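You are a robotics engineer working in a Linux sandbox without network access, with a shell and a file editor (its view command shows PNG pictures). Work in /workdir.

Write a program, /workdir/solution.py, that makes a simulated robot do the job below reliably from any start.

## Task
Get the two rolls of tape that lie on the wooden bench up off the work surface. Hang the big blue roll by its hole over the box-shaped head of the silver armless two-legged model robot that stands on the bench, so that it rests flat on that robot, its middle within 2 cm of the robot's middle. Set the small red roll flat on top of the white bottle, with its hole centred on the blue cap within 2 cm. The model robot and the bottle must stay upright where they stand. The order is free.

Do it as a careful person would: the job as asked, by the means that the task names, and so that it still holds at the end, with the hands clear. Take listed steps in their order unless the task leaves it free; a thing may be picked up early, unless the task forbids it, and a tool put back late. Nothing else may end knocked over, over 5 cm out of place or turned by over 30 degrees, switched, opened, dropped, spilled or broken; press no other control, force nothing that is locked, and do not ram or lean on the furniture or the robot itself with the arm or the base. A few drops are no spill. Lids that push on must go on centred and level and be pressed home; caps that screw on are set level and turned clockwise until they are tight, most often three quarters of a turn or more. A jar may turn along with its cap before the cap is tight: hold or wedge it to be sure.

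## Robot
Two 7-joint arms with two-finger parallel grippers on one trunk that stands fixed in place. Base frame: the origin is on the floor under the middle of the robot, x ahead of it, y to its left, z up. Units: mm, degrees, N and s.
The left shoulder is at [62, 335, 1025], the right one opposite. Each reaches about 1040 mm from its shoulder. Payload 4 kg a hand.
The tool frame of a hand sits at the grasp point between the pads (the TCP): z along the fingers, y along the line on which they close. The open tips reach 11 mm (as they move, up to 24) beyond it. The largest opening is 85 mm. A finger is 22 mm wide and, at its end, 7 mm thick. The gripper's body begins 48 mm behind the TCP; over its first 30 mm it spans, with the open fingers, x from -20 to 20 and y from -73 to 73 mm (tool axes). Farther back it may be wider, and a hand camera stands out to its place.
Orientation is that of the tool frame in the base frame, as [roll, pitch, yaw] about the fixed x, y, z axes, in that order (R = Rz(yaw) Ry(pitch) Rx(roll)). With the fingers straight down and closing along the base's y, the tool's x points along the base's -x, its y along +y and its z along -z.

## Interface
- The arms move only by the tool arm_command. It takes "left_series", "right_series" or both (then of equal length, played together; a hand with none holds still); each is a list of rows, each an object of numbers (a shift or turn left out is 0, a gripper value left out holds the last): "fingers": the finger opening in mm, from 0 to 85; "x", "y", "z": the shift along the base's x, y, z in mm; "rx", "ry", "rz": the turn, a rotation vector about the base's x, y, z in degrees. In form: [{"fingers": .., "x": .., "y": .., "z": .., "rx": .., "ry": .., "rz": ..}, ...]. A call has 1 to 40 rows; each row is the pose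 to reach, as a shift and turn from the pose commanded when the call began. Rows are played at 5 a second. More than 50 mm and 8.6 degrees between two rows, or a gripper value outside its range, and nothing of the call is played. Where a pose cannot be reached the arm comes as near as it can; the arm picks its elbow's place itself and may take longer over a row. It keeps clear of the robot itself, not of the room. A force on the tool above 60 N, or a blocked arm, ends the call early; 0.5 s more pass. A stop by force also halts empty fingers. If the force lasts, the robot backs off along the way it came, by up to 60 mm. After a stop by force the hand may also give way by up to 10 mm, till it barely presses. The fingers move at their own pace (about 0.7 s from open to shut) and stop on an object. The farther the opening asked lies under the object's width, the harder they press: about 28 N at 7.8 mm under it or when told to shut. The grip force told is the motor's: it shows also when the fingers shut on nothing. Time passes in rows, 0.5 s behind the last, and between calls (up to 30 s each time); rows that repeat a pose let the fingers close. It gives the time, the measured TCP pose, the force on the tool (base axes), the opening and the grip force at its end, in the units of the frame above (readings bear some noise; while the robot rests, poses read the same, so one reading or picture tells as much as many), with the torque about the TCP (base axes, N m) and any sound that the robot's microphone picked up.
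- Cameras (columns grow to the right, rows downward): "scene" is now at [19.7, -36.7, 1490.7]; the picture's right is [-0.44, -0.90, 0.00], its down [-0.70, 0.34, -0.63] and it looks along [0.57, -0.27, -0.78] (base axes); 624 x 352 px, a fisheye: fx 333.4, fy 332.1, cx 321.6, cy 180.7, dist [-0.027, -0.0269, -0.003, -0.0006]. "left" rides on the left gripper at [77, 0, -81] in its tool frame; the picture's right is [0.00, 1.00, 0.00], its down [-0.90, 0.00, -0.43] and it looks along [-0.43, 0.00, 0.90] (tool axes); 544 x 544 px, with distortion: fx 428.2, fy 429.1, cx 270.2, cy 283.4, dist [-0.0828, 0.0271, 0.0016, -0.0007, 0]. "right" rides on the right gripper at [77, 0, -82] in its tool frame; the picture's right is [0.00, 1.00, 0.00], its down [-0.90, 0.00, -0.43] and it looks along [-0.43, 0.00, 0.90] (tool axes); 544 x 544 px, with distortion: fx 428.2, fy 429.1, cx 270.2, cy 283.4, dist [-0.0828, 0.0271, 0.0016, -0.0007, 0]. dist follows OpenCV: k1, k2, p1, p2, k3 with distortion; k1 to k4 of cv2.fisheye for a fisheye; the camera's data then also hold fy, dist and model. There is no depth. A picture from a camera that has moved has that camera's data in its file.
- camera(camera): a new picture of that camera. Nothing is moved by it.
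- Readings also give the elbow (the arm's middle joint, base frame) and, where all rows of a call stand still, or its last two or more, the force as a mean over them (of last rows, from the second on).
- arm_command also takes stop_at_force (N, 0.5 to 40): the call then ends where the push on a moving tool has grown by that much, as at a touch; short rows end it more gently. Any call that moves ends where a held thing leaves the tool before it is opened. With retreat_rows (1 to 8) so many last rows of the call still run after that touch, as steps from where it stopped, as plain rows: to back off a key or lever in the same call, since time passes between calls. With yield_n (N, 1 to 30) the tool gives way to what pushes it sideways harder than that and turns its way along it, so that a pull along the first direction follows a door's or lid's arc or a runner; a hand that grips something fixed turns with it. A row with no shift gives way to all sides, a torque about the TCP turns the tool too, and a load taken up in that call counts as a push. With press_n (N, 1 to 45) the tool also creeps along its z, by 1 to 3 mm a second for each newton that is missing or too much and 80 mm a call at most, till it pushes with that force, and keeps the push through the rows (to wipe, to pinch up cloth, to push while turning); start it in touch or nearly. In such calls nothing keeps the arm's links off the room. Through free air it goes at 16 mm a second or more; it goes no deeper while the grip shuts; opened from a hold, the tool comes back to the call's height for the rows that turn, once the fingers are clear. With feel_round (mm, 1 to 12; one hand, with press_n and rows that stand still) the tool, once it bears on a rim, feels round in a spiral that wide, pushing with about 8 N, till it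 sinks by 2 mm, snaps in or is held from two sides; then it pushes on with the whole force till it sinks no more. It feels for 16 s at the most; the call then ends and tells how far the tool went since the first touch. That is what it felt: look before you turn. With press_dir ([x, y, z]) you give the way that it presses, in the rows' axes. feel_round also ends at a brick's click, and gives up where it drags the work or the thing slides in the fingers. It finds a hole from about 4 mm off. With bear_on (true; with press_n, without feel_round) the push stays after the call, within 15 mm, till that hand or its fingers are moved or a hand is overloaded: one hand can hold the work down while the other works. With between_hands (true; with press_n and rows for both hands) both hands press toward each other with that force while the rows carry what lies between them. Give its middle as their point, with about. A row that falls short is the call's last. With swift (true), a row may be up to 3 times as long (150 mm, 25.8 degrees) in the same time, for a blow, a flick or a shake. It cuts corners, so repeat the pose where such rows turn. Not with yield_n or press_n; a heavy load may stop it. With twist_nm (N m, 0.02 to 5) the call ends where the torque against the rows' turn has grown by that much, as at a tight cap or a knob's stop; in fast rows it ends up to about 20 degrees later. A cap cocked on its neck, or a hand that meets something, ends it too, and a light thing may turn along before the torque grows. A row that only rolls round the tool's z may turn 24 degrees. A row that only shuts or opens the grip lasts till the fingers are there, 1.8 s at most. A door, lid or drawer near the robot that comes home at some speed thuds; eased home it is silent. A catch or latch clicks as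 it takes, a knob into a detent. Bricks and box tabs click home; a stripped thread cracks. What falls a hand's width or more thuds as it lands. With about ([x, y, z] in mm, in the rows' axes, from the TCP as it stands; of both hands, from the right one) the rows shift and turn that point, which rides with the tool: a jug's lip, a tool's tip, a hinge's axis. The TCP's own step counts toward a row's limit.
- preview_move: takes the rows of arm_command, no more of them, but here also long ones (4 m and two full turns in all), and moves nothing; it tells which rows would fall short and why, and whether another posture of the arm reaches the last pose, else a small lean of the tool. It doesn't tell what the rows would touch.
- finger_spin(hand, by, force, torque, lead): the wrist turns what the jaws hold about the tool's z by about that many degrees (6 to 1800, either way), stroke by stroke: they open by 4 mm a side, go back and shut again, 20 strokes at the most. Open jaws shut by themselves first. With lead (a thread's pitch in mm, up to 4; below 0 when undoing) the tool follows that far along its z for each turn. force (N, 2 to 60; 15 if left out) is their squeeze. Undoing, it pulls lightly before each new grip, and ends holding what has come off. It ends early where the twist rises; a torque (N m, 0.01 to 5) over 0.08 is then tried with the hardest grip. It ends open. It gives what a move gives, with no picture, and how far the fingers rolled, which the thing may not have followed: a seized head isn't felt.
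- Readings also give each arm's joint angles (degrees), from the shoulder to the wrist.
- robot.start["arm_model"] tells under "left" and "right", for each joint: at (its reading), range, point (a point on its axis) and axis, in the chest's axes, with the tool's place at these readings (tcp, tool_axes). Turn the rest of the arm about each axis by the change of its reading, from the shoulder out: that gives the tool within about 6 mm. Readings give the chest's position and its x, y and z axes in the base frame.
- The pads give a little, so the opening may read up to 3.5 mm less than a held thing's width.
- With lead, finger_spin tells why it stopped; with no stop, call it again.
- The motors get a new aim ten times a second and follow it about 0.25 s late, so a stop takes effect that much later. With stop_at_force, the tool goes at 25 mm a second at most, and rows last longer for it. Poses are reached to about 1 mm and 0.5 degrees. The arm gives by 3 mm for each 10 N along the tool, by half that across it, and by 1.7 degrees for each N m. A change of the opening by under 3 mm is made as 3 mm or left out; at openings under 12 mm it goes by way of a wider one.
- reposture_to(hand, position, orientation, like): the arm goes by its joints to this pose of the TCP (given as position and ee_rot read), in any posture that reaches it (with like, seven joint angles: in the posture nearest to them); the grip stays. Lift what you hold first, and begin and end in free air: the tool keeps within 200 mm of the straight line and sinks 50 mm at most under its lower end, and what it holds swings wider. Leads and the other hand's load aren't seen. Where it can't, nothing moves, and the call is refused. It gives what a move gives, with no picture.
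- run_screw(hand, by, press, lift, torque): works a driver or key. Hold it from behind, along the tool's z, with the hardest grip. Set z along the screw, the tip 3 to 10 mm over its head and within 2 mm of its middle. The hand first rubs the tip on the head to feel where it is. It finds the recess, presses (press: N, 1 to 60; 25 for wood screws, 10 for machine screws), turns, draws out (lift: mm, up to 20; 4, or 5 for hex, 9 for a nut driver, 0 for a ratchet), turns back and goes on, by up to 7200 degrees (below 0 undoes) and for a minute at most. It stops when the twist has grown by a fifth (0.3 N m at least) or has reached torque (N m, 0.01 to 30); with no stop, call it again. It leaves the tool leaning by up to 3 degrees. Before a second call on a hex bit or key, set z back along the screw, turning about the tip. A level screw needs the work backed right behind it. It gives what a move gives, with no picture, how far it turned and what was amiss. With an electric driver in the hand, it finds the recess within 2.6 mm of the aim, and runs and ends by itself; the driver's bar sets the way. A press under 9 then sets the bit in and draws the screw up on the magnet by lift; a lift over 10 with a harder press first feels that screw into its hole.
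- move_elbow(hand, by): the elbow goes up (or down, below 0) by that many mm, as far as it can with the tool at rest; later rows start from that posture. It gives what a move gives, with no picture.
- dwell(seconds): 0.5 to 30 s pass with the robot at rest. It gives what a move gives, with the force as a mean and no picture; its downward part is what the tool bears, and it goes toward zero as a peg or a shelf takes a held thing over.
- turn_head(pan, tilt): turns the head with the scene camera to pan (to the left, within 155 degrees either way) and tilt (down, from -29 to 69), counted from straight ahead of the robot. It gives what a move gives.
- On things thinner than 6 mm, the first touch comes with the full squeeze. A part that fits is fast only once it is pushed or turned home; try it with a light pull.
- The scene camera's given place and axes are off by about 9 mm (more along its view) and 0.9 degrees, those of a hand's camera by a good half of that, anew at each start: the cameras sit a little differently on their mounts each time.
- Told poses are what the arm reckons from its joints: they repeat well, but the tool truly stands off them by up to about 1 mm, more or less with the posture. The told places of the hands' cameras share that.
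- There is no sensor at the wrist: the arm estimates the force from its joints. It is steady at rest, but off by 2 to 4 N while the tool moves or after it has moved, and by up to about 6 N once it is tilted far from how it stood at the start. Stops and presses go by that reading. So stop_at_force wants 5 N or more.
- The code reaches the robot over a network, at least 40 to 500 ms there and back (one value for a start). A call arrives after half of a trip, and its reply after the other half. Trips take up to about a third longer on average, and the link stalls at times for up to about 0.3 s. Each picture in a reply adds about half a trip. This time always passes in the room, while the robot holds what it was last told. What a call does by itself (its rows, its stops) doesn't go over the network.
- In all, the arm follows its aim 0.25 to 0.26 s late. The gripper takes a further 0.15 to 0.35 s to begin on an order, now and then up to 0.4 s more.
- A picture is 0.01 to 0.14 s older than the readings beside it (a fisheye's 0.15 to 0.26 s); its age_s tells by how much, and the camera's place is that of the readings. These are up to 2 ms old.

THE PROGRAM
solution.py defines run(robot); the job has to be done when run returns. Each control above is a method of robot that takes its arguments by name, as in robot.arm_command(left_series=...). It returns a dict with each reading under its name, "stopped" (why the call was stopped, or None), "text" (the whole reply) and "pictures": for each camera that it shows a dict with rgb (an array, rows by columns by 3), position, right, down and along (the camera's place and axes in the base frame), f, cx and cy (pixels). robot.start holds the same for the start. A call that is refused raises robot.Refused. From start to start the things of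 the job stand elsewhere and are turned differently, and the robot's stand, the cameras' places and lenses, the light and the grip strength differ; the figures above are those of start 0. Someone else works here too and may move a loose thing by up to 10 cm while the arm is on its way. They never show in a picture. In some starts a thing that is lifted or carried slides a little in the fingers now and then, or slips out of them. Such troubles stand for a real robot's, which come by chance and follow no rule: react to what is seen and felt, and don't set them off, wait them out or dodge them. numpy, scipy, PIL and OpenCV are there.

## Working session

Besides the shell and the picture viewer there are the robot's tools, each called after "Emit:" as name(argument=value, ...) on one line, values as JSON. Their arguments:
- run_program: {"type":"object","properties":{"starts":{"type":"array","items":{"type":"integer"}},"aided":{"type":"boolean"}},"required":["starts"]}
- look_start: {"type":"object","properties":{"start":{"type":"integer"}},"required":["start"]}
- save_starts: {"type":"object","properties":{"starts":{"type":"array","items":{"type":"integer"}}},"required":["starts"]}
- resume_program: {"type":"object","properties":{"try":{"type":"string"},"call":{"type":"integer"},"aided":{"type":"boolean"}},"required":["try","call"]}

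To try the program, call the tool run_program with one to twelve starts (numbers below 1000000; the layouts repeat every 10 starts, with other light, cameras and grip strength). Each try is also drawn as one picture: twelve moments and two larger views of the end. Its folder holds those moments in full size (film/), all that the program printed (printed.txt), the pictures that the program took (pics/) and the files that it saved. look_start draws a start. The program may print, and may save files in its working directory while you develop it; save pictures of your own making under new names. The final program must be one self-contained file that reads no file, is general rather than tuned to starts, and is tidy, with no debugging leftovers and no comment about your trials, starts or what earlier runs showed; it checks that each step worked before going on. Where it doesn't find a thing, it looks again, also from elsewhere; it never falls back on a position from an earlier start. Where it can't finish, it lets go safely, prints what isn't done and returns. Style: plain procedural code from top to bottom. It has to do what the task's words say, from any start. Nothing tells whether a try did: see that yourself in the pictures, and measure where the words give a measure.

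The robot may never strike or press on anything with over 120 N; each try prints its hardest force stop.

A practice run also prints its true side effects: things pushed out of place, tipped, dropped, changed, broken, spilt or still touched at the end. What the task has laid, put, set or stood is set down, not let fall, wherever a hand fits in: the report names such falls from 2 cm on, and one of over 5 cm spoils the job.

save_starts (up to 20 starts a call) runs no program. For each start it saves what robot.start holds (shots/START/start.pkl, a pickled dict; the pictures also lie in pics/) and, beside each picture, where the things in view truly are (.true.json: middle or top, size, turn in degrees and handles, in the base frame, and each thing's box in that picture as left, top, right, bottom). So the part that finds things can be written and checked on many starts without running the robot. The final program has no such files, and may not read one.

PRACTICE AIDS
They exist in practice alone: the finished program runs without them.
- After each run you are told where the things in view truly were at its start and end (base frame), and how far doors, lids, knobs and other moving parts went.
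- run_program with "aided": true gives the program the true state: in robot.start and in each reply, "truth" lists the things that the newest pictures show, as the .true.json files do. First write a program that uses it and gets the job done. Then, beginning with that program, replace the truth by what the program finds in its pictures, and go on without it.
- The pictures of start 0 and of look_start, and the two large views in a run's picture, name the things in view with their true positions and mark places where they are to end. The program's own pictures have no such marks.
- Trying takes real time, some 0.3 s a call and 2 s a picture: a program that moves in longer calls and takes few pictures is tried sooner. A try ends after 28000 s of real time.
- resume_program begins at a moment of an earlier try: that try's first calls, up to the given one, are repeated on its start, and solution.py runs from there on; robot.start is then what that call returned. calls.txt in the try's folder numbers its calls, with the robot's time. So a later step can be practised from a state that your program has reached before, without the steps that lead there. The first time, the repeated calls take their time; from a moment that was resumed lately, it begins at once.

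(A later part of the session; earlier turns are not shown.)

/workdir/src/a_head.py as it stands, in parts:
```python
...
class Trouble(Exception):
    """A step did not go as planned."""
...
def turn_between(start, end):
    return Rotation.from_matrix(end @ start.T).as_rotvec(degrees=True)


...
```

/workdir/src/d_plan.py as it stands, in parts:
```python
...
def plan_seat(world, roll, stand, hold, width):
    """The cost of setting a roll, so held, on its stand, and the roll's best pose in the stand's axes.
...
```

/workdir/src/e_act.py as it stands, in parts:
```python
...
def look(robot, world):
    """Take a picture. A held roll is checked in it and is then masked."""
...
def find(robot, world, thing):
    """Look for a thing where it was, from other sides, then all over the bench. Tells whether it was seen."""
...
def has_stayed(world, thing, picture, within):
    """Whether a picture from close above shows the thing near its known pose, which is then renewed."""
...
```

```bash
cd /workdir && cat src/c_search.py src/d_plan.py
```

```text
# ---------------------------------------------------------------- searching
# Pictures are laid onto a level plane. There a thing of that height has its true shape and place.

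CELL = 2.0
PLANE = np.mgrid[400:1060:CELL, -500:380:CELL, 0:1].transpose(1, 2, 3, 0)[:, :, 0]


def plan_view(picture, channel, z):
    pixels = project(picture, PLANE + z * UP)
    return sample(picture['maps'][channel], pixels), sample(picture['free'], pixels) > 0.99


def disc_scores(pictures, colour, inner, outer, z):
    """How well a coloured ring or disc stands out from what is around and within it."""
    total = weight = np.zeros(PLANE.shape[:2], np.float32)
    for picture in pictures:
        values, shown = plan_view(picture, colour, z)
        total = total + shown * (values - np.median(picture['maps'][colour]))
        weight = weight + shown
    radii = CELL * np.hypot(*np.mgrid[-40:41, -40:41])

    def band(start, end):
        kernel = np.float32((start <= radii) & (radii < end))
        return cv2.filter2D(total, -1, kernel) / (cv2.filter2D(weight, -1, kernel) + 0.1 * kernel.sum())

    beside = band(outer + 4, outer + 14)
    return band(inner, outer) - (np.maximum(beside, band(0, inner - 4)) if inner else beside)


def plate_scores(pictures, z, yaws):
    """How well all four edges of the model's plate show, for each yaw."""
    directions, weight = 0, 0.5
    for picture in pictures:
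        values, shown = plan_view(picture, 'any', z)
        shown = cv2.erode(np.float32(shown), None)
        along_x, along_y = np.gradient(values, axis=(0, 1))
        squared = (along_x + 1j * along_y) ** 2
        directions = directions + shown * squared.mean(axis=2) / (np.abs(squared).mean(axis=2) + 0.03 ** 2)
        weight = weight + shown
    scores = []
    for yaw in yaws:
        corners = PLATE @ turn(yaw * UP)[:2, :2].T
        across = np.float32((directions * np.exp(-2j * np.radians(yaw))).real / weight)
        sides = []
        for k, sign in enumerate((1, -1, 1, -1)):
            cells = np.int32(np.round(segment(corners[k], corners[(k + 1) % 4], 6) / CELL))
            sides.append(sign * sum(np.roll(across, -cell, axis=(0, 1)) for cell in cells) / len(cells))
        scores.append(np.mean(sides, axis=0) + np.min(sides, axis=0) / 2)
    return scores


def candidates(thing, pictures, heights, count=3):
    """The poses at which the thing most likely stands, with its origin at one of the heights."""
    yaws = np.arange(0, 180, 3) if thing is MODEL else [0]
    scores = []
    for z in heights:
        if thing is MODEL:
            scores.append(plate_scores(pictures, z, yaws))
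        elif thing is BOTTLE:
            scores.append([disc_scores(pictures, 'blue', 0, CAP_RADIUS, z)])
        else:
            top = z + thing['height'] / 2
            scores.append([disc_scores(pictures, thing['colour'], thing['core'], thing['outer'], top)])
    scores, poses = np.array(scores), []
    for _ in range(count):
        level, yaw, i, j = np.unravel_index(np.argmax(scores), scores.shape)
        scores[level][:, np.linalg.norm(PLANE - PLANE[i, j], axis=2) < 15] = -np.inf
        for flip in (0, 180) if thing is MODEL else (0,):
            poses.append((PLANE[i, j] + heights[level] * UP, turn((yaws[yaw] + flip) * UP)))
    return poses


def best_fit(thing, pictures, guesses, enough=0):
    """The pose that fits best from any of the guesses, or None if the thing is not there."""
    spread = np.array(thing['spread'])
    if len(pictures) > 1:
        spread[:3] = 12
    fits = [fit_thing(thing, pictures, guess, spread) for guess in guesses]
    sightings = [(share * matched, pose) for pose, share, matched in fits
                 if share > max(enough, thing['share']) and matched >= thing['least']]
    return max(sightings, key=lambda sighting: sighting[0])[1] if sightings else None


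def locate(world, thing, pictures):
    """Renew a thing's pose: try where it was last, then search. Tells whether it was seen."""
    heights, guesses = [world['bench'] + thing['level']], []
    last = world['poses'].get(thing['name'])
    if thing is BOTTLE or thing is MODEL:
        guesses = [raised(last, heights[0] - last[0][2])] if last else []
    else:
        stand = MODEL if thing is BLUE else BOTTLE
        heights.append(world['bench'] + stand['level'] + stand['seat'] + stand['rise'] / 3)
        guesses = [last] if last else []
        pictures = [without_pegs(picture, world['poses']) for picture in pictures]
    pose = (best_fit(thing, pictures, guesses, enough=0.62)
            or best_fit(thing, pictures, guesses + candidates(thing, pictures, heights)))
    if pose is None:
        return False
    if thing is BOTTLE:
        # The small cap tells its direction well but not its distance, so its height settles that.
        eye = pictures[0]['pose'][0]
        pose = eye + (pose[0] - eye) * (heights[0] - eye[2]) / (pose[0][2] - eye[2]), LEVEL
    world['poses'][thing['name']] = pose
    offsets = world['clutter'] - pose[0]
    radius = thing['outer'] + (30 if thing is BOTTLE else 14)
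    own = (np.hypot(offsets[:, 0], offsets[:, 1]) < radius) & (offsets[:, 2] < 55)
    world['clutter'] = world['clutter'][~own]
    return True


# ---------------------------------------------------------------- depth

def stereo_points(left, right):
    """The points that two pictures, taken side by side, show."""
    baseline = right['pose'][0] - left['pose'][0]
    x = baseline / np.linalg.norm(baseline)
    y = np.cross(left['pose'][1][:, 2], x)
    y /= np.linalg.norm(y)
    focal, half, most = 300, 210, 112
    rows, columns = np.mgrid[-half:half, -half:half] / focal
    rays = columns[..., None] * x + rows[..., None] * y + np.cross(x, y)
    images, free = [], []
    for picture in (left, right):
        pixels = project(picture, picture['pose'][0] + rays)
        image = sample(cv2.GaussianBlur(picture['rgb'], (0, 0), 0.7), pixels)
        image = np.uint8(255 * (image / 255) ** 0.6)
        images.append(cv2.copyMakeBorder(image, 0, 0, most, 0, cv2.BORDER_CONSTANT))
        free.append(cv2.erode(sample(picture['free'], pixels), np.ones((7, 7), np.uint8)) > 0.99)
    matcher = cv2.StereoSGBM_create(4, most, 5, P1=600, P2=2400, disp12MaxDiff=1, uniquenessRatio=12,
                                    speckleWindowSize=60, speckleRange=1, mode=cv2.STEREO_SGBM_MODE_HH)
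    disparity = np.maximum(matcher.compute(*images)[:, most:] / 16, 1)
    grey = cv2.GaussianBlur(images[0][:, most:].mean(axis=2), (0, 0), 1)
    partner = np.clip(np.arange(2 * half) - np.int32(disparity), 0, None)
    good = (disparity > 10) & (np.abs(np.gradient(grey, axis=1)) > 2.5)
    good &= free[0] & np.take_along_axis(free[1], partner, axis=1)
    return left['pose'][0] + rays[good] * (focal * np.linalg.norm(baseline) / disparity[good])[:, None]


def agreed_points(triple):
    """The points on which both pairs out of three pictures in a row agree."""
    first, second = stereo_points(*triple[:2]), stereo_points(*triple[1:])
    first = first[cKDTree(second).query(first, k=3)[0][:, -1] < 6]
    return first[cKDTree(first).query(first, k=8)[0][:, -1] < 8]


# ---------------------------------------------------------------- planning
# Options are compared by cost: 0 is comfortable, and from 1 on something touches or is out of reach.

def tightness(gap, comfortable):
    return np.maximum(1 - gap / comfortable, 0) ** 2


def thing_points(thing):
    """Points on a thing's surface, in its own axes."""
    if thing is MODEL:
        rim = np.vstack([segment(np.r_[PLATE[k - 1], 0], np.r_[PLATE[k], 0], 8) for k in range(4)])
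        body = [rim - depth * UP for depth in np.arange(0, thing['level'], 15)]
        return np.vstack(body + [circle(radius, thing['rise'], 16) for radius in (10, 26)])
    if thing is BOTTLE:
        body = [circle(thing['outer'], -depth, 20) for depth in np.arange(40, thing['level'], 12)]
        return np.vstack(body + [circle(CAP_RADIUS, z, 12) for z in (0, -CAP_HEIGHT)])
    return np.vstack([circle(thing[radius], thing['height'] / 2, 48) for radius in ('outer', 'hole')])


def obstacles(world, but=None):
    known = [apply(world['poses'][thing['name']], thing_points(thing)) for thing in THINGS
             if thing['name'] in world['poses'] and thing is not but and thing is not world['held']]
    return cKDTree(np.vstack([world['clutter']] + known))


def hand_spheres(opening, roll=None, hold=None):
    """Spheres (x, y, z in the tool's axes, radius) that cover the hand and a roll in it."""
    half, tip = opening / 2, tip_reach(opening)
    side = np.array([(0, half + 5, tip - 10, 12), (0, half + 8, -8, 13), (0, half + 20, -30, 17),
                     (0, 52, -62, 22), (0, 20, -65, 25), (60, 25, -150, 28)])
    middle = [(0, 0, -115, 42), (0, 0, -160, 48), (0, 0, -210, 48), (0, 0, -260, 48), (0, 0, -310, 55),
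              (80, 0, -92, 24), (-47, 0, -98, 27)]
    spheres = [side, side * [1, -1, 1, 1], middle]
    if roll is not None:
        ring = apply(hold, circle((roll['outer'] + roll['hole']) / 2, 0, 16))
        spheres.append(np.column_stack([ring, np.full(len(ring), roll['height'] / 2)]))
    return np.vstack(spheres)


def spheres_now(world):
    return hand_spheres(world['reading']['right_opening'], world['held'], world['hold'])


def pose_costs(tree, spheres, poses):
    """The cost of each tool pose: near obstacles, the arm stretched or folded, the upper arm upright."""
    centres = np.array([apply(pose, spheres[:, :3]) for pose in poses])
    gaps = (tree.query(centres, distance_upper_bound=100)[0] - spheres[:, 3]).min(axis=1)
    wrists = np.array([apply(pose, -WRIST_TO_TCP * UP) for pose in poses]) - SHOULDER
    spans = np.linalg.norm(wrists, axis=1)
    slack = np.minimum(UPPER_ARM + FOREARM - 4 - spans, spans - FOLDED_SPAN)
    forward = np.linalg.norm(wrists - UPPER_ARM * UP, axis=1) - FOREARM
    return tightness(gaps, 35) + tightness(slack, 40) + 0.3 * tightness(forward, 70)


def cheapest(options):
    """The option, given as (cost, ...), with the lowest cost."""
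    return min(options, key=lambda option: option[0])


def path(start, corners, goal, step):
    """Tool poses from start to goal by way of some corner points, with a soft start and stop."""
    points = np.array([start[0], *corners, goal[0]])
    covered = np.r_[0, np.cumsum(np.linalg.norm(np.diff(points, axis=0), axis=1) + 1e-6)]
    spin = turn_between(start[1], goal[1])
    count = int(np.clip(1.5 * max(covered[-1] / step, np.linalg.norm(spin) / 6) + 1, 2, 40))
    shares = np.arange(1, count + 1) / count
    shares = shares ** 2 * (3 - 2 * shares)
    positions = np.column_stack([np.interp(shares * covered[-1], covered, axis) for axis in points.T])
    return list(zip(positions, turn(shares[:, None] * spin) @ start[1]))


def plan_route(world, start, goal):
    """The corner points of the best way (straight, over the top, or by a free column), or None."""
    low = min(start[0], goal[0], key=lambda point: point[2])
    top = max(start[0][2], goal[0][2])
    routes = [[]] + [[np.r_[end[0][:2], top + more] for end in (start, goal)] for more in (0, 50, 120, 250)]
    for column in np.vstack([low + circle(radius, 0, 8) for radius in (40, 90, 150)]):
        routes.append([np.r_[column[:2], end[0][2]] for end in (start, goal)])
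    tree, spheres, options = obstacles(world), spheres_now(world), [(np.inf, None)]
    for corners in routes:
        poses = [start] + path(start, corners, goal, 20)
        costs = pose_costs(tree, spheres, poses)
        steps = np.linalg.norm(np.diff([pose[0] for pose in poses], axis=0), axis=1)
        # What starts out right beside an obstacle may take a few steps to get clear of it.
        limits = np.maximum(max(1, costs[0], costs[-1]), (costs[0] + 0.7) * (np.cumsum(steps) < 60))
        if np.all(costs[1:] <= limits) and steps.sum() < 1250:
            options.append((steps @ (1 + 30 * costs[1:]), corners))
    return cheapest(options)[1]


def plan_view_pose(world, point, reach, swing):
    """A tool pose from which the camera sees a point over the fingers, from about that azimuth."""
    if world['held'] is None:
        tilts, best_tilt = range(20, 61, 5), 40
    else:
        best_tilt = 180 - lean(world['hold'][1])
        tilts = best_tilt + np.arange(-10, 16, 5)
    tree, spheres, options = obstacles(world), spheres_now(world), []
    for offset, tilt in itertools.product(range(-30, 61, 10), tilts):
        rotation = tool_axes(bearing(point) + offset, tilt)
        pose = point - rotation @ (CAMERA + reach * turn([0, -10, 0]) @ UP), rotation
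        liking = abs(offset - swing) / 300 + abs(tilt - best_tilt) / 200
        options.append((pose_costs(tree, spheres, [pose])[0] + liking, pose))
    cost, pose = cheapest(options)
    return pose if cost < 1 else None


def grips(roll, tilts, sides, depth, play):
    """Grips on a roll: the tool's pose in the roll's axes, the width held and the opening before."""
    for tilt, side in itertools.product(tilts, sides):
        sin, cos = np.sin(np.radians(tilt)), np.cos(np.radians(tilt))
        length = 2 * FINGER_HALF_WIDTH * cos + depth * sin / cos
        inside = np.sqrt(roll['hole'] ** 2 - length ** 2 / 4) if side else -roll['outer']
        width = roll['outer'] - inside
        tip = tip_reach(width)
        front = tip * sin + FINGER_HALF_WIDTH * cos
        drop = tip * cos + FINGER_HALF_WIDTH * sin - 1.2
        position = np.array([length / 2 - front, side * (roll['outer'] - width / 2),
                             roll['height'] / 2 - depth + drop])
        yield {'pose': (position, tool_axes(0, tilt)), 'width': width, 'opening': width + play}


def grip_pose(roll_pose, azimuth, grip):
    """The tool's pose for a grip on a roll. A roll that seems to lean only a little lies flat."""
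    position, rotation = roll_pose
    rotation = rotation if lean(rotation) > 4 else LEVEL
    return compose((position, rotation @ turn(azimuth * UP)), grip['pose'])


def room_round_head(roll, hold, width, yaws):
    """For each yaw of the roll on the model: the most room for hole and fingers, and the shift for it."""
    edges = [segment(start, end, 4) for piece in finger_pieces(width + 6)
             for start, end in itertools.combinations(piece, 2)]
    fingers = apply(invert(hold), np.vstack(edges))
    fingers = fingers[fingers[:, 2] + MODEL['seat'] < MODEL['rise'] + 2]
    low, high = HEAD_PROFILE[:, 0].min(), HEAD_PROFILE[:, 0].max() + 1
    centre, half = np.array([(low + high) / 2, 0]), np.array([(high - low) / 2, HEAD_HALF_WIDTH])
    shifts = np.vstack([circle(radius, 0, 24) for radius in range(1, 12, 2)])
    by_hole = roll['hole'] - np.linalg.norm(np.abs(shifts[:, :2] - centre) + half, axis=1)
    for yaw in yaws:
        points = (fingers @ turn(yaw * UP).T)[:, :2] + shifts[:, None, :2]
        by_fingers = (np.abs(points - centre) - half).max(axis=2).min(axis=1, initial=np.inf)
        room = np.minimum(by_hole, by_fingers)
        yield room.max(), shifts[np.argmax(room)]


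def plan_seat(world, roll, stand, hold, width):
    """The cost of setting a roll, so held, on its stand, and the roll's best pose in the stand's axes.

    Where the arm cannot reach otherwise, the roll comes down on its rear rim with a slight slope.
    """
    pose = world['poses'][stand['name']]
    offsets = np.arange(-45, 51, 5)
    yaws = bearing(pose[0]) + offsets - turn_between(LEVEL, pose[1])[2]
    rooms = room_round_head(roll, hold, width, yaws) if stand is MODEL else [(np.inf, 0)] * len(yaws)
    tree, spheres = obstacles(world, but=stand), hand_spheres(width + 16, roll, hold)
    options = [(np.inf, None)]
    for (offset, yaw, (room, shift)), slope in itertools.product(zip(offsets, yaws, rooms), (0, 4, 8, 12)):
        height = stand['seat'] + roll['core'] * np.sin(np.radians(slope))
        seat = shift + height * UP, turn(yaw * UP) @ turn([0, -slope, 0])
        tool = compose(compose(pose, seat), invert(hold))
        cost = pose_costs(tree, spheres, [tool, raised(tool, stand['rise'] + 12)]).max()
        if cost < 1 and room > 0:
            options.append((cost + tightness(room, 6) + slope / 20 + abs(offset) / 500, seat))
    return cheapest(options)


def plan_approach(world, tree, spheres, roll_pose, grip):
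    """The cost of coming down on a roll with a grip, and the best azimuth. Narrow gaps are a last resort."""
    options = [(np.inf, 0)]
    for offset in range(-70, 101, 5):
        azimuth = bearing(roll_pose[0]) + offset
        tool = grip_pose(roll_pose, azimuth, grip)
        cost = pose_costs(tree, spheres, [raised(tool, z) for z in (0, 20, 40)]).max()
        failures = sum(abs(azimuth - blocked) < 15 for blocked in world['blocked'])
        if cost < 1:
            options.append((cost + 3 * (cost > 0.5) + failures / 2 + abs(offset) / 500, azimuth))
    return cheapest(options)


def plan_grip(world, roll, stand):
    """The best grip on a roll and its azimuth.

    Where the roll first has to be shifted to the spare spot, also the tool's pose there, else None.
    """
    pose, tree, options = world['poses'][roll['name']], obstacles(world, but=roll), []
    for rank, grip in enumerate(grips(roll, **GRIPS[roll['name']])):
        cost, azimuth = plan_approach(world, tree, hand_spheres(grip['opening']), pose, grip)
        onward = plan_seat(world, roll, stand, invert(grip['pose']), grip['width'])[0]
        options.append((cost + onward + rank / 100, grip, azimuth, None))
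    spot = np.r_[world['spot'], world['bench'] + roll['level']], LEVEL
    if cheapest(options)[0] > 2.5 and distance(spot[0], pose[0]) > 50:
        for grip in grips(roll, **GRIPS['snug']):
            cost, azimuth = plan_approach(world, tree, hand_spheres(grip['opening']), pose, grip)
            laden = hand_spheres(grip['opening'], roll, invert(grip['pose']))
            onward, azimuth_there = plan_approach(world, tree, laden, spot, grip)
            options.append((cost + onward + 2, grip, azimuth, grip_pose(spot, azimuth_there, grip)))
    cost, *plan = cheapest(options)
    if cost == np.inf:
        raise Trouble('there is no room or reach for the hand')
    return plan
```

```bash
cd /workdir && cat src/e_act.py
```

```text
# ---------------------------------------------------------------- moving and looking

READY = np.array([590.0, -130.0, 1220.0]), tool_axes(20, 38)
READY_JOINTS = [21.0, 10.0, 0.0, 78.0, 0.0, 54.0, 0.0]

# Places from which to survey the bench, as (position, azimuth, tilt): a first set and a spare one.
SURVEYS = ([((440, -110, 1220), 55, 72), ((450, -130, 1220), 18, 62), ((460, -150, 1220), -12, 62)],
           [((540, -40, 1240), 45, 50), ((560, -130, 1240), 15, 45), ((560, -230, 1240), -15, 50)])


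def hand_pose(world, hand='right'):
    reading = world['reading']
    rotation = Rotation.from_euler('xyz', reading[hand + '_ee_rot'], degrees=True).as_matrix()
    return np.array(reading[hand + '_position']), rotation


def check_grip(world):
    """Notice when the roll is no longer between the fingers."""
    roll, reading = world['held'], world['reading']
    gone = 'left the tool' in (reading['stopped'] or '')
    if roll is not None and (gone or reading['right_opening'] < world['width'] - 8):
        position = apply(hand_pose(world), world['hold'][0])
        world['poses'][roll['name']] = np.r_[position[:2], world['bench'] + roll['level']], LEVEL
        world['held'] = None
        raise Trouble('it slipped out of the fingers')


def move(robot, world, goal, corners=(), step=30, hand='right', **options):
    """Move the tool to a pose. Gives how far from it the tool has ended."""
    start = hand_pose(world, hand)
    rows = [np.r_[position - start[0], turn_between(start[1], rotation)].tolist()
            for position, rotation in path(start, corners, goal, step)]
    series = [dict(zip(('x', 'y', 'z', 'rx', 'ry', 'rz'), row)) for row in rows]
    world['reading'] = robot.arm_command(**{hand + '_series': series}, **options)
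    check_grip(world)
    position, rotation = hand_pose(world, hand)
    return max(distance(position, goal[0]), np.linalg.norm(turn_between(rotation, goal[1])))


def feel_down(robot, world, goal):
    """Move slowly and stop at a touch. Gives how far from the goal the tool has ended."""
    return move(robot, world, goal, step=4, stop_at_force=6)


def lift(robot, world, height):
    move(robot, world, raised(hand_pose(world), height), step=10)


def travel(robot, world, goal):
    """Go to a pose by a free way. Tells whether the tool got there."""
    for _ in range(2):
        corners = plan_route(world, hand_pose(world), goal)
        if corners is not None and move(robot, world, goal, corners) < 3:
            return True
        if corners is None or world['reading']['stopped']:
            break
    return False


def reposture(robot, world, goal, joints):
    """Go to a pose in free air by the joints, into the posture nearest to the given one."""
    orientation = Rotation.from_matrix(goal[1]).as_euler('xyz', degrees=True)
    world['reading'] = robot.reposture_to(hand='right', position=goal[0].tolist(),
                                          orientation=orientation.tolist(), like=joints)


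def set_fingers(robot, world, opening):
    world['reading'] = robot.arm_command(right_series=[{'fingers': float(min(opening, FULL_OPENING))}] * 2)
    return world['reading']['right_opening']


def snapshot(robot, world):
    picture = robot.camera(camera='right')['pictures']['right']
    return dict(picture, hand=hand_pose(world), opening=world['reading']['right_opening'])


def measure_hold(world, picture):
    """The held roll's pose in the tool's axes, or None. It may have slid and turned between the pads."""
    picture, pads = without_pegs(picture, world['poses']), (tip_reach(world['width']) - 8) * UP
    for slides, enough in (([(0, 0)], 0.68), (itertools.product((0, 8), (-20, -10, 0, 10, 20)), 0.52)):
        guesses = []
        for shift, pitch in slides:
            slide = pads + shift * UP - turn([0, pitch, 0]) @ pads, turn([0, pitch, 0])
            guesses.append(compose(picture['hand'], compose(slide, world['hold'])))
        pose = best_fit(world['held'], [picture], guesses, enough)
        if pose is not None:
            return compose(invert(picture['hand']), pose)
    return None


def is_firm(world, hold):
    """Whether the pads still reach well down the held roll, and it does not droop to one side."""
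    if hold is None:
        return False
    corner = apply(invert(hold), [-FINGER_HALF_WIDTH, 0, tip_reach(world['width'])])
    return world['held']['height'] / 2 - corner[2] > 6 and abs(hold[1][1, 2]) < np.sin(np.radians(12))


def look(robot, world):
    """Take a picture. A held roll is checked in it and is then masked."""
    picture, roll = prepared(snapshot(robot, world), world['mount']), world['held']
    if roll is None:
        return picture
    hold = measure_hold(world, picture)
    world['hold'] = hold or world['hold']
    if not is_firm(world, hold):
        raise Trouble('it has slid too far in the fingers')
    return without(picture, roll_mask(picture, roll, compose(picture['hand'], hold)))


def find(robot, world, thing):
    """Look for a thing where it was, from other sides, then all over the bench. Tells whether it was seen."""
    views = []
    if thing['name'] in world['poses']:
        last = world['poses'][thing['name']][0]
        views = [(last, 270, 0), (last, 380, 40), (last, 380, -25)]
    for x, y in itertools.product((640, 820), (-80, 140, -300)):
        views.append((np.array([x, y, world['bench'] + thing['level']]), 420 - thing['level'] / 3, 0))
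    for point, reach, swing in views:
        pose = plan_view_pose(world, point, reach, swing)
        if pose is not None:
            travel(robot, world, pose)
            if locate(world, thing, [look(robot, world)]):
                return True
    world['poses'].pop(thing['name'], None)
    print(f'The {thing["name"]} is not to be found.')
    return False


def make_ready(robot, world):
    """Put the left hand out of the way, and turn the right hand's camera to the bench."""
    move(robot, world, (np.array([200.0, 300.0, 1250.0]), hand_pose(world, 'left')[1]), hand='left')
    set_fingers(robot, world, FULL_OPENING)
    move(robot, world, (np.array([400.0, -150.0, 1220.0]), tool_axes(80, 10)))


def survey(robot, world, places):
    """Take a row of three pictures at each place, and learn the scene. Tells whether that worked.

    The first roll found gives the bench's height and, once it is gone, a spare spot that is known to be free.
    """
    shots = []
    for middle, azimuth, tilt in places:
        rotation = tool_axes(azimuth, tilt)
        for aside in (-50, 0, 60):
            move(robot, world, (middle + aside * rotation[:, 1], rotation))
            shots.append(snapshot(robot, world))
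    reposture(robot, world, READY, READY_JOINTS)
    world['mount'] = calibrate(shots)
    if world['mount'] is None:
        return False
    triples = [[prepared(shot, world['mount']) for shot in shots[k:k + 3][::-1]] for k in (3, 0, 6)]
    for roll, triple in itertools.product((BLUE, RED), triples):
        pose = best_fit(roll, triple, candidates(roll, triple, np.arange(560, 920, 25)))
        if pose is not None:
            world.update(bench=pose[0][2] - roll['level'], spot=pose[0][:2])
            break
    else:
        return False
    points = np.vstack([agreed_points(triple) for triple in triples])
    world['clutter'] = points[points[:, 2] > world['bench'] + 15]
    for thing in THINGS:
        any(locate(world, thing, triple) for triple in triples)
    return True


# ---------------------------------------------------------------- the job

def has_stayed(world, thing, picture, within):
    """Whether a picture from close above shows the thing near its known pose, which is then renewed."""
    last = world['poses'][thing['name']]
    spread = (5, 5, 0.01, 0.01, 0.01, 2) if thing is MODEL or thing is BOTTLE else thing['spread']
    pose, share, matched = fit_thing(thing, [picture], last, spread)
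    if share < 0.9 * thing['share'] or matched < 25:
        return False
    world['poses'][thing['name']] = pose
    return distance(pose[0], last[0]) < within


def pick_up(robot, world, roll, grip, azimuth):
    set_fingers(robot, world, grip['opening'])
    if not travel(robot, world, raised(grip_pose(world['poses'][roll['name']], azimuth, grip), 38)):
        world['blocked'].append(azimuth)
        raise Trouble('the hand does not get to it')
    if not has_stayed(world, roll, look(robot, world), 10):
        raise Trouble('it is not where it was')
    position, rotation = world['poses'][roll['name']]
    if lean(rotation) < 4 and abs(position[2] - roll['level'] - world['bench']) < 10:
        world['bench'] = position[2] - roll['level']
    goal = grip_pose((position, rotation), azimuth, grip)
    move(robot, world, raised(goal, 32))
    try:
        if feel_down(robot, world, goal) > 4:
            world['blocked'].append(azimuth)
            raise Trouble('the fingers met something on the way down')
        if not has_stayed(world, roll, look(robot, world), 4):
            raise Trouble('it is not between the fingers')
        if abs(set_fingers(robot, world, grip['width'] - 14) - grip['width'] + 1) > 5:
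            set_fingers(robot, world, grip['opening'])
            raise Trouble('the fingers did not close on it')
        world.update(held=roll, hold=invert(grip['pose']), width=grip['width'], taken_at=goal)
    finally:
        lift(robot, world, 38)
    look(robot, world)


def let_go(robot, world):
    """Open the fingers just enough to free the roll. A finger in its hole has little room."""
    roll, world['held'] = world['held'], None
    world['poses'][roll['name']] = apply(hand_pose(world), world['hold'][0]), LEVEL
    set_fingers(robot, world, world['width'] + (7 if world['width'] < roll['outer'] else 16))


def lay_down(robot, world, goal):
    """Lay the held roll on the bench with the tool at a pose or, with no way there, right below the hand."""
    travel(robot, world, raised(goal, 55))
    now = hand_pose(world)
    feel_down(robot, world, raised(now, goal[0][2] - now[0][2]))
    let_go(robot, world)
    lift(robot, world, 38)


def lower_onto(robot, world, stand, seat):
    """Lower the held roll in steps that are checked by sight and touch. Tells whether it was let go."""
    def tool_pose(height):
        return raised(compose(compose(world['poses'][stand['name']], seat), invert(world['hold'])), height)

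    above = stand['rise'] + 12
    if not travel(robot, world, tool_pose(above)):
        return False
    try:
        for height, within in ((stand['rise'] + 4, 10), (stand['rise'] - 10, 3)):
            if not has_stayed(world, stand, look(robot, world), within):
                return False
            if feel_down(robot, world, tool_pose(height)) > 3.5:
                return False
        # The roll now rings the head or the cap, so even a loose one is best taken on down.
        for height in (8, 0.5):
            hold = measure_hold(world, prepared(snapshot(robot, world), world['mount']))
            if is_firm(world, hold):
                world['hold'] = hold
            if feel_down(robot, world, tool_pose(height)) > 8:
                return False
        let_go(robot, world)
        return True
    finally:
        lift(robot, world, tool_pose(above)[0][2] - hand_pose(world)[0][2])


def set_on(robot, world, roll, stand):
    for _ in range(3):
        seat = plan_seat(world, roll, stand, world['hold'], world['width'])[1]
        if seat is None:
            raise Trouble('it needs another grip')
        if lower_onto(robot, world, stand, seat):
            return
        if not find(robot, world, stand):
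            break
    raise Trouble(f'it does not go down on the {stand["name"]}')


def carry(robot, world, roll, stand):
    """Take a roll to its stand, or to where there is room for a better grip. After trouble, put it back."""
    grip, azimuth, halfway = plan_grip(world, roll, stand)
    try:
        pick_up(robot, world, roll, grip, azimuth)
        if halfway is None:
            set_on(robot, world, roll, stand)
        else:
            lay_down(robot, world, halfway)
    finally:
        if world['held'] is not None:
            lay_down(robot, world, world['taken_at'])


def is_seated(world, roll, stand):
    """Whether the roll, as far as is known, lies flat and centred on its stand."""
    if roll['name'] not in world['poses'] or stand['name'] not in world['poses']:
        return False
    position, rotation = world['poses'][roll['name']]
    offset = position - world['poses'][stand['name']][0]
    return np.hypot(*offset[:2]) < 17 and abs(offset[2] - stand['seat']) < 10 and lean(rotation) < 7


def do_job(robot, world, roll, stand):
    """Bring a roll onto its stand, starting over after each trouble. Tells whether it was seen there."""
    for _ in range(12):
        try:
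            things = (roll,) if is_seated(world, roll, stand) else (stand, roll)
            if not all(find(robot, world, thing) for thing in things):
                return False
            if is_seated(world, roll, stand):
                return True
            carry(robot, world, roll, stand)
        except (Trouble, robot.Refused) as trouble:
            print(f'{roll["name"]}: {trouble}')
    return False


def run(robot):
    world = {'reading': robot.start, 'poses': {}, 'held': None, 'hold': None, 'blocked': []}
    done = {}
    try:
        make_ready(robot, world)
        if not any(survey(robot, world, places) for places in SURVEYS):
            raise Trouble('no roll is in sight')
        # The second round checks that both rolls still sit, and makes up for what the first one missed.
        for roll, stand in JOBS + JOBS:
            done[roll['name']] = do_job(robot, world, roll, stand)
        travel(robot, world, READY)
    except (Trouble, robot.Refused) as trouble:
        print(f'Stopped: {trouble}')
    for roll, stand in JOBS:
        state = 'Done: the {} is' if done.get(roll['name']) else 'Not done: the {} is not'
        print(state.format(roll['name']), 'on the', stand['name'])
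```

```bash
cd /workdir && cp -r src src_v4 && python - <<'E'
import re
p='src/d_plan.py'; s=open(p).read()
old="options.append((cost + 3 * (cost > 0.5) + failures / 2 + abs(offset) / 500, azimuth))"
new="options.append((cost + 3 * (cost > 0.5) + failures / 2 + 0.7 * (offset / 100) ** 2, azimuth))"
assert old in s; s=s.replace(old,new); open(p,'w').write(s)
p='src/e_act.py'; s=open(p).read()
old='''def lower_onto(robot, world, stand, seat):'''
new='''def has_slid(world, hold):
    """Whether the held roll has turned in the fingers so far that a plan made for that hold is void."""
    return np.linalg.norm(turn_between(hold[1], world['hold'][1])) > 7


def lower_onto(robot, world, stand, seat):'''
assert old in s; s=s.replace(old,new)
old='''    above = stand['rise'] + 12
'''
new='''    above, planned = stand['rise'] + 12, world['hold']
'''
assert old in s; s=s.replace(old,new)
old='''            if not has_stayed(world, stand, look(robot, world), within):
                return False
'''
new='''            if not has_stayed(world, stand, look(robot, world), within) or has_slid(world, planned):
                return False
'''
assert old in s; s=s.replace(old,new)
old='''    for _ in range(3):
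        seat = plan_seat(world, roll, stand, world['hold'], world['width'])[1]
        if seat is None:
            raise Trouble('it needs another grip')
        if lower_onto(robot, world, stand, seat):
            return
        if not find(robot, world, stand):
            break
'''
new='''    for _ in range(4):
        hold = world['hold']
        seat = plan_seat(world, roll, stand, hold, world['width'])[1]
        if seat is None:
            raise Trouble('it needs another grip')
        if lower_onto(robot, world, stand, seat):
            return
        if not has_slid(world, hold) and not find(robot, world, stand):
            break
'''
assert old in s; s=s.replace(old,new)
open(p,'w').write(s)
E
cat src/z_dev.py; cat t22.py; ./build.sh
```

```text
# ======== dev harness
import pickle, sys, traceback
np.set_printoptions(suppress=True, linewidth=200, precision=1)
TN={'blue roll':'masking tape','red roll':'insulating tape','bottle':'alcohol bottle','model robot':'linkage robot'}
LOG=[]; OVER=[]; TRUTH={}; NOTES=open('notes.txt','w'); J=[]
def note(*a): print(*a, file=NOTES); NOTES.flush()
def snapshot(robot, world):
    r = robot.camera(camera='right')
    tag = '/'.join([f.name for f in traceback.extract_stack()[:-1] if f.name in ('survey','find','pick_up','set_on','lay_down')])
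    TRUTH.clear(); TRUTH.update({t['name']: t for t in r.get('truth') or []})
    LOG.append((tag, r['pictures']['right'], r.get('truth'), {k: v for k, v in world['reading'].items() if k.startswith('right')}))
    note('pic', len(LOG)-1, tag)
    return dict(r['pictures']['right'], hand=hand_pose(world), opening=world['reading']['right_opening'])
_fit=fit_thing; FITS=[]
def fit_thing(*a):
    f=_fit(*a); FITS.append((round(float(f[1]),2), f[2])); return f
_best=best_fit
def best_fit(thing, pictures, guesses, *a, **k):
    FITS.clear(); pose=_best(thing, pictures, guesses, *a, **k)
    t=TRUTH.get(TN[thing['name']])
    if pose is not None and len(pictures)==1: OVER.append((len(LOG)-1, thing['name'], pose, np.packbits(pictures[0]['free']>.5), pictures[0]['pose']))
    if guesses: note('    fit', thing['name'], FITS, *(() if pose is None else (pose[0], turn_between(LEVEL, pose[1]))), *(('err', pose[0]-t['centre']) if t and pose is not None else ()))
    return pose
_hs=has_stayed
def has_stayed(world, thing, picture, within):
    FITS.clear(); ok=_hs(world, thing, picture, within); pose=world['poses'][thing['name']]; t=TRUTH.get(TN[thing['name']])
    OVER.append((len(LOG)-1, thing['name'], pose, np.packbits(picture['free']>.5), picture['pose']))
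    note('    stay', thing['name'], ok, FITS, pose[0], turn_between(LEVEL, pose[1]), *(('err', pose[0]-t['centre']) if t else ()))
    return ok
_mh=measure_hold
def measure_hold(world, picture):
    h=_mh(world, picture)
    if h is not None: note('    hold', h[0], 'tilt %.1f'%np.degrees(np.arctan2(h[1][0,2],-h[1][2,2])), 'droop %.1f'%np.degrees(np.arcsin(h[1][1,2])), 'depth %.1f'%(world['held']['height']/2-apply(invert(h), [-FINGER_HALF_WIDTH, 0, tip_reach(world['width'])])[2]))
    else: note('    hold None')
    return h
_move=move
def move(robot, world, goal, corners=(), step=30, hand='right', **o):
    try: return _move(robot, world, goal, corners, step, hand, **o)
    finally:
        r=world['reading']; J.append(r['right_joint angles'])
        note('move t=%.0f'%r['time'], goal[0], 'via', [c.round().tolist() for c in corners], 'miss', hand_pose(world,hand)[0]-goal[0], 'j', np.int32(r['right_joint angles']), 'F', r['right_ft_force'], 'o', r['right_opening'], (r['stopped'] or '')[:40])
_pg=plan_grip
def plan_grip(*a):
    r=_pg(*a); note('  grip az %.0f'%r[1], r[0]['pose'][0], 'tilt %.0f'%(180-lean(r[0]['pose'][1])), 'w %.1f'%r[0]['width'], 'halfway', r[2] and r[2][0]); return r
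_ps=plan_seat
def plan_seat(*a):
    r=_ps(*a); (r[1] is None or traceback.extract_stack()[-2].name!='set_on') or note('  seat cost %.2f'%r[0], r[1][0], turn_between(LEVEL, r[1][1]), 'slope %.0f'%lean(r[1][1])); return r
_print=print
def print(*a, **k):
    _print(*a, **k)
    if 'file' not in k: _print('>>>', *a, file=NOTES)
_run=run
def run(robot):
    try: _run(robot)
    finally:
        pickle.dump(LOG, open('log.pkl','wb')); pickle.dump(OVER, open('over.pkl','wb')); _print('pics', len(LOG), 'jmax', np.int32(np.abs(J).max(0)) if J else None); NOTES.flush()
# offline: plan the whole job on random layouts
exec(open('t18.py').read().split("\nif __name__")[0])
import copy
BASES={'012_start40':(0,0),'012_start41':(0,50),'012_start42':(50,0),'012_start47':(50,-50),'012_start48':(50,0),'012_start49':(0,0)}
W={k:pickle.load(open(f'v/w_now_{k}.pkl','rb')) for k in BASES}
RAD={'blue roll':56,'red roll':31,'bottle':28,'model robot':50}
def layout(rng):
    k=list(BASES)[rng.integers(len(BASES))]; w=copy.deepcopy(W[k]); o=np.array(BASES[k])
    off=w['clutter']-w['T']['model robot']; w['clutter']=w['clutter'][(np.hypot(off[:,0],off[:,1])>110)|(off[:,2]<-300)]
    off=w['clutter']-w['T']['bottle']; w['clutter']=w['clutter'][(np.hypot(off[:,0],off[:,1])>60)]
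    low=cKDTree(w['clutter'][w['clutter'][:,2]<800][:,:2])
    U=lambda a,b,c,d:np.array([rng.uniform(a,b),rng.uniform(c,d)])+o
    def ok(P,gap): return all(distance(P[a],P[b])>RAD[a]+RAD[b]+gap for a,b in itertools.combinations(P,2)) and all(low.query(P[n])[0]>RAD[n]+gap/2 and P[n][0]-o[0]>548+RAD[n] for n in P if n!='model robot')
    while True:
        P={'blue roll':U(610,720,-190,-90),'red roll':U(578,700,-70,40),'model robot':U(745,815,-130,-15),'bottle':U(670,670,120,120) if rng.random()<.02 else U(580,720,-100,125)}
        if ok(P,40): break
    spot=P['blue roll'].copy(); moved=None
    if rng.random()<.4:
        moved=['blue roll','red roll'][rng.integers(2)]
        for _ in range(200):
            Q=dict(P); Q[moved]=P[moved]+rng.uniform(50,100)*turn(rng.uniform(0,360)*UP)[:2,0]
            if moved=='red roll': Q.pop('blue roll')
            if ok(Q,20): P[moved]=Q[moved]; break
    w['bench']=719.5; w['spot']=spot; w['blocked']=[]
    w['poses']={t['name']:(np.r_[P[t['name']],719.5+t['level']],turn(rng.uniform(0,360)*UP) if t is MODEL else LEVEL) for t in THINGS}
    return w,P,moved
def gap(w,tool,sp,but):
    tree=obstacles(w,but=but); c=np.array([apply(raised(tool,z),sp[:,:3]) for z in (0,20,40)]); return (tree.query(c)[0]-sp[:,3]).min()
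def job(w):
    at=READY; out=[]
    def go(goal,what):
        nonlocal at
        if goal is None: out.append('NOVIEW:'+what); return
        if plan_route(w,at,goal) is None: out.append('NOROUTE:'+what)
        at=goal
    for roll,stand in JOBS:
        for n in range(3):
            for t in (stand,roll): go(plan_view_pose(w,w['poses'][t['name']][0],270,0),t['name'])
            try: grip,az,half=plan_grip(w,roll,stand)
            except Trouble: out.append('NOGRIP:'+roll['name']); break
            w['reading']['right_opening']=grip['opening']; tool=grip_pose(w['poses'][roll['name']],az,grip); go(raised(tool,38),'hover')
            out.append('%s%s t%d g%d'%(roll['colour'],' SHIFT'*(half is not None),round(180-lean(grip['pose'][1])),gap(w,tool,hand_spheres(grip['opening']),roll)))
            w.update(held=roll,hold=invert(grip['pose']),width=grip['width']); w['reading']['right_opening']=grip['width']
            if half is None:
                seat=plan_seat(w,roll,stand,w['hold'],w['width'])[1]; end=compose(compose(w['poses'][stand['name']],seat),grip['pose']); go(raised(end,stand['rise']+12),'seat')
            else: end=half; go(raised(half,55),'spot')
            w['held']=None; w['poses'][roll['name']]=apply(end,w['hold'][0]),LEVEL
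            if half is None: go(plan_view_pose(w,w['poses'][roll['name']][0],270,0),'check'); break
    return out
if __name__=='__main__':
    for seed in range(int(sys.argv[1]),int(sys.argv[2])):
        w,P,moved=layout(np.random.default_rng(seed))
        print(seed,job(w),moved,*[p.round().astype(int) for p in P.values()],flush=True)
1001 solution.py
```

```bash
cd /workdir && (timeout 560 python t22.py 0 60 > v/l0.txt 2>&1 &) ; timeout 560 python t22.py 60 120 > v/l1.txt 2>&1; sleep 5; cat v/l0.txt v/l1.txt | wc -l; grep -h "NO\|SHIFT\|Error" v/l0.txt v/l1.txt | head -30
```

```text
117
47 ['blue t40 g34', 'red SHIFT t25 g15', 'red t45 g35'] None [ 621 -140] [690  23] [805 -18] [589 -16]
73 ['blue t45 g34', 'red SHIFT t35 g24', 'red t45 g41'] blue roll [ 828 -161] [710  34] [830 -32] [650 -49]
83 ['blue t45 g63', 'red SHIFT t35 g18', 'red t45 g45'] blue roll [ 722 -148] [721  27] [831 -46] [637  96]
89 ['blue t40 g61', 'red SHIFT t25 g5', 'red t45 g85'] None [ 625 -153] [687  12] [772 -81] [594  50]
```

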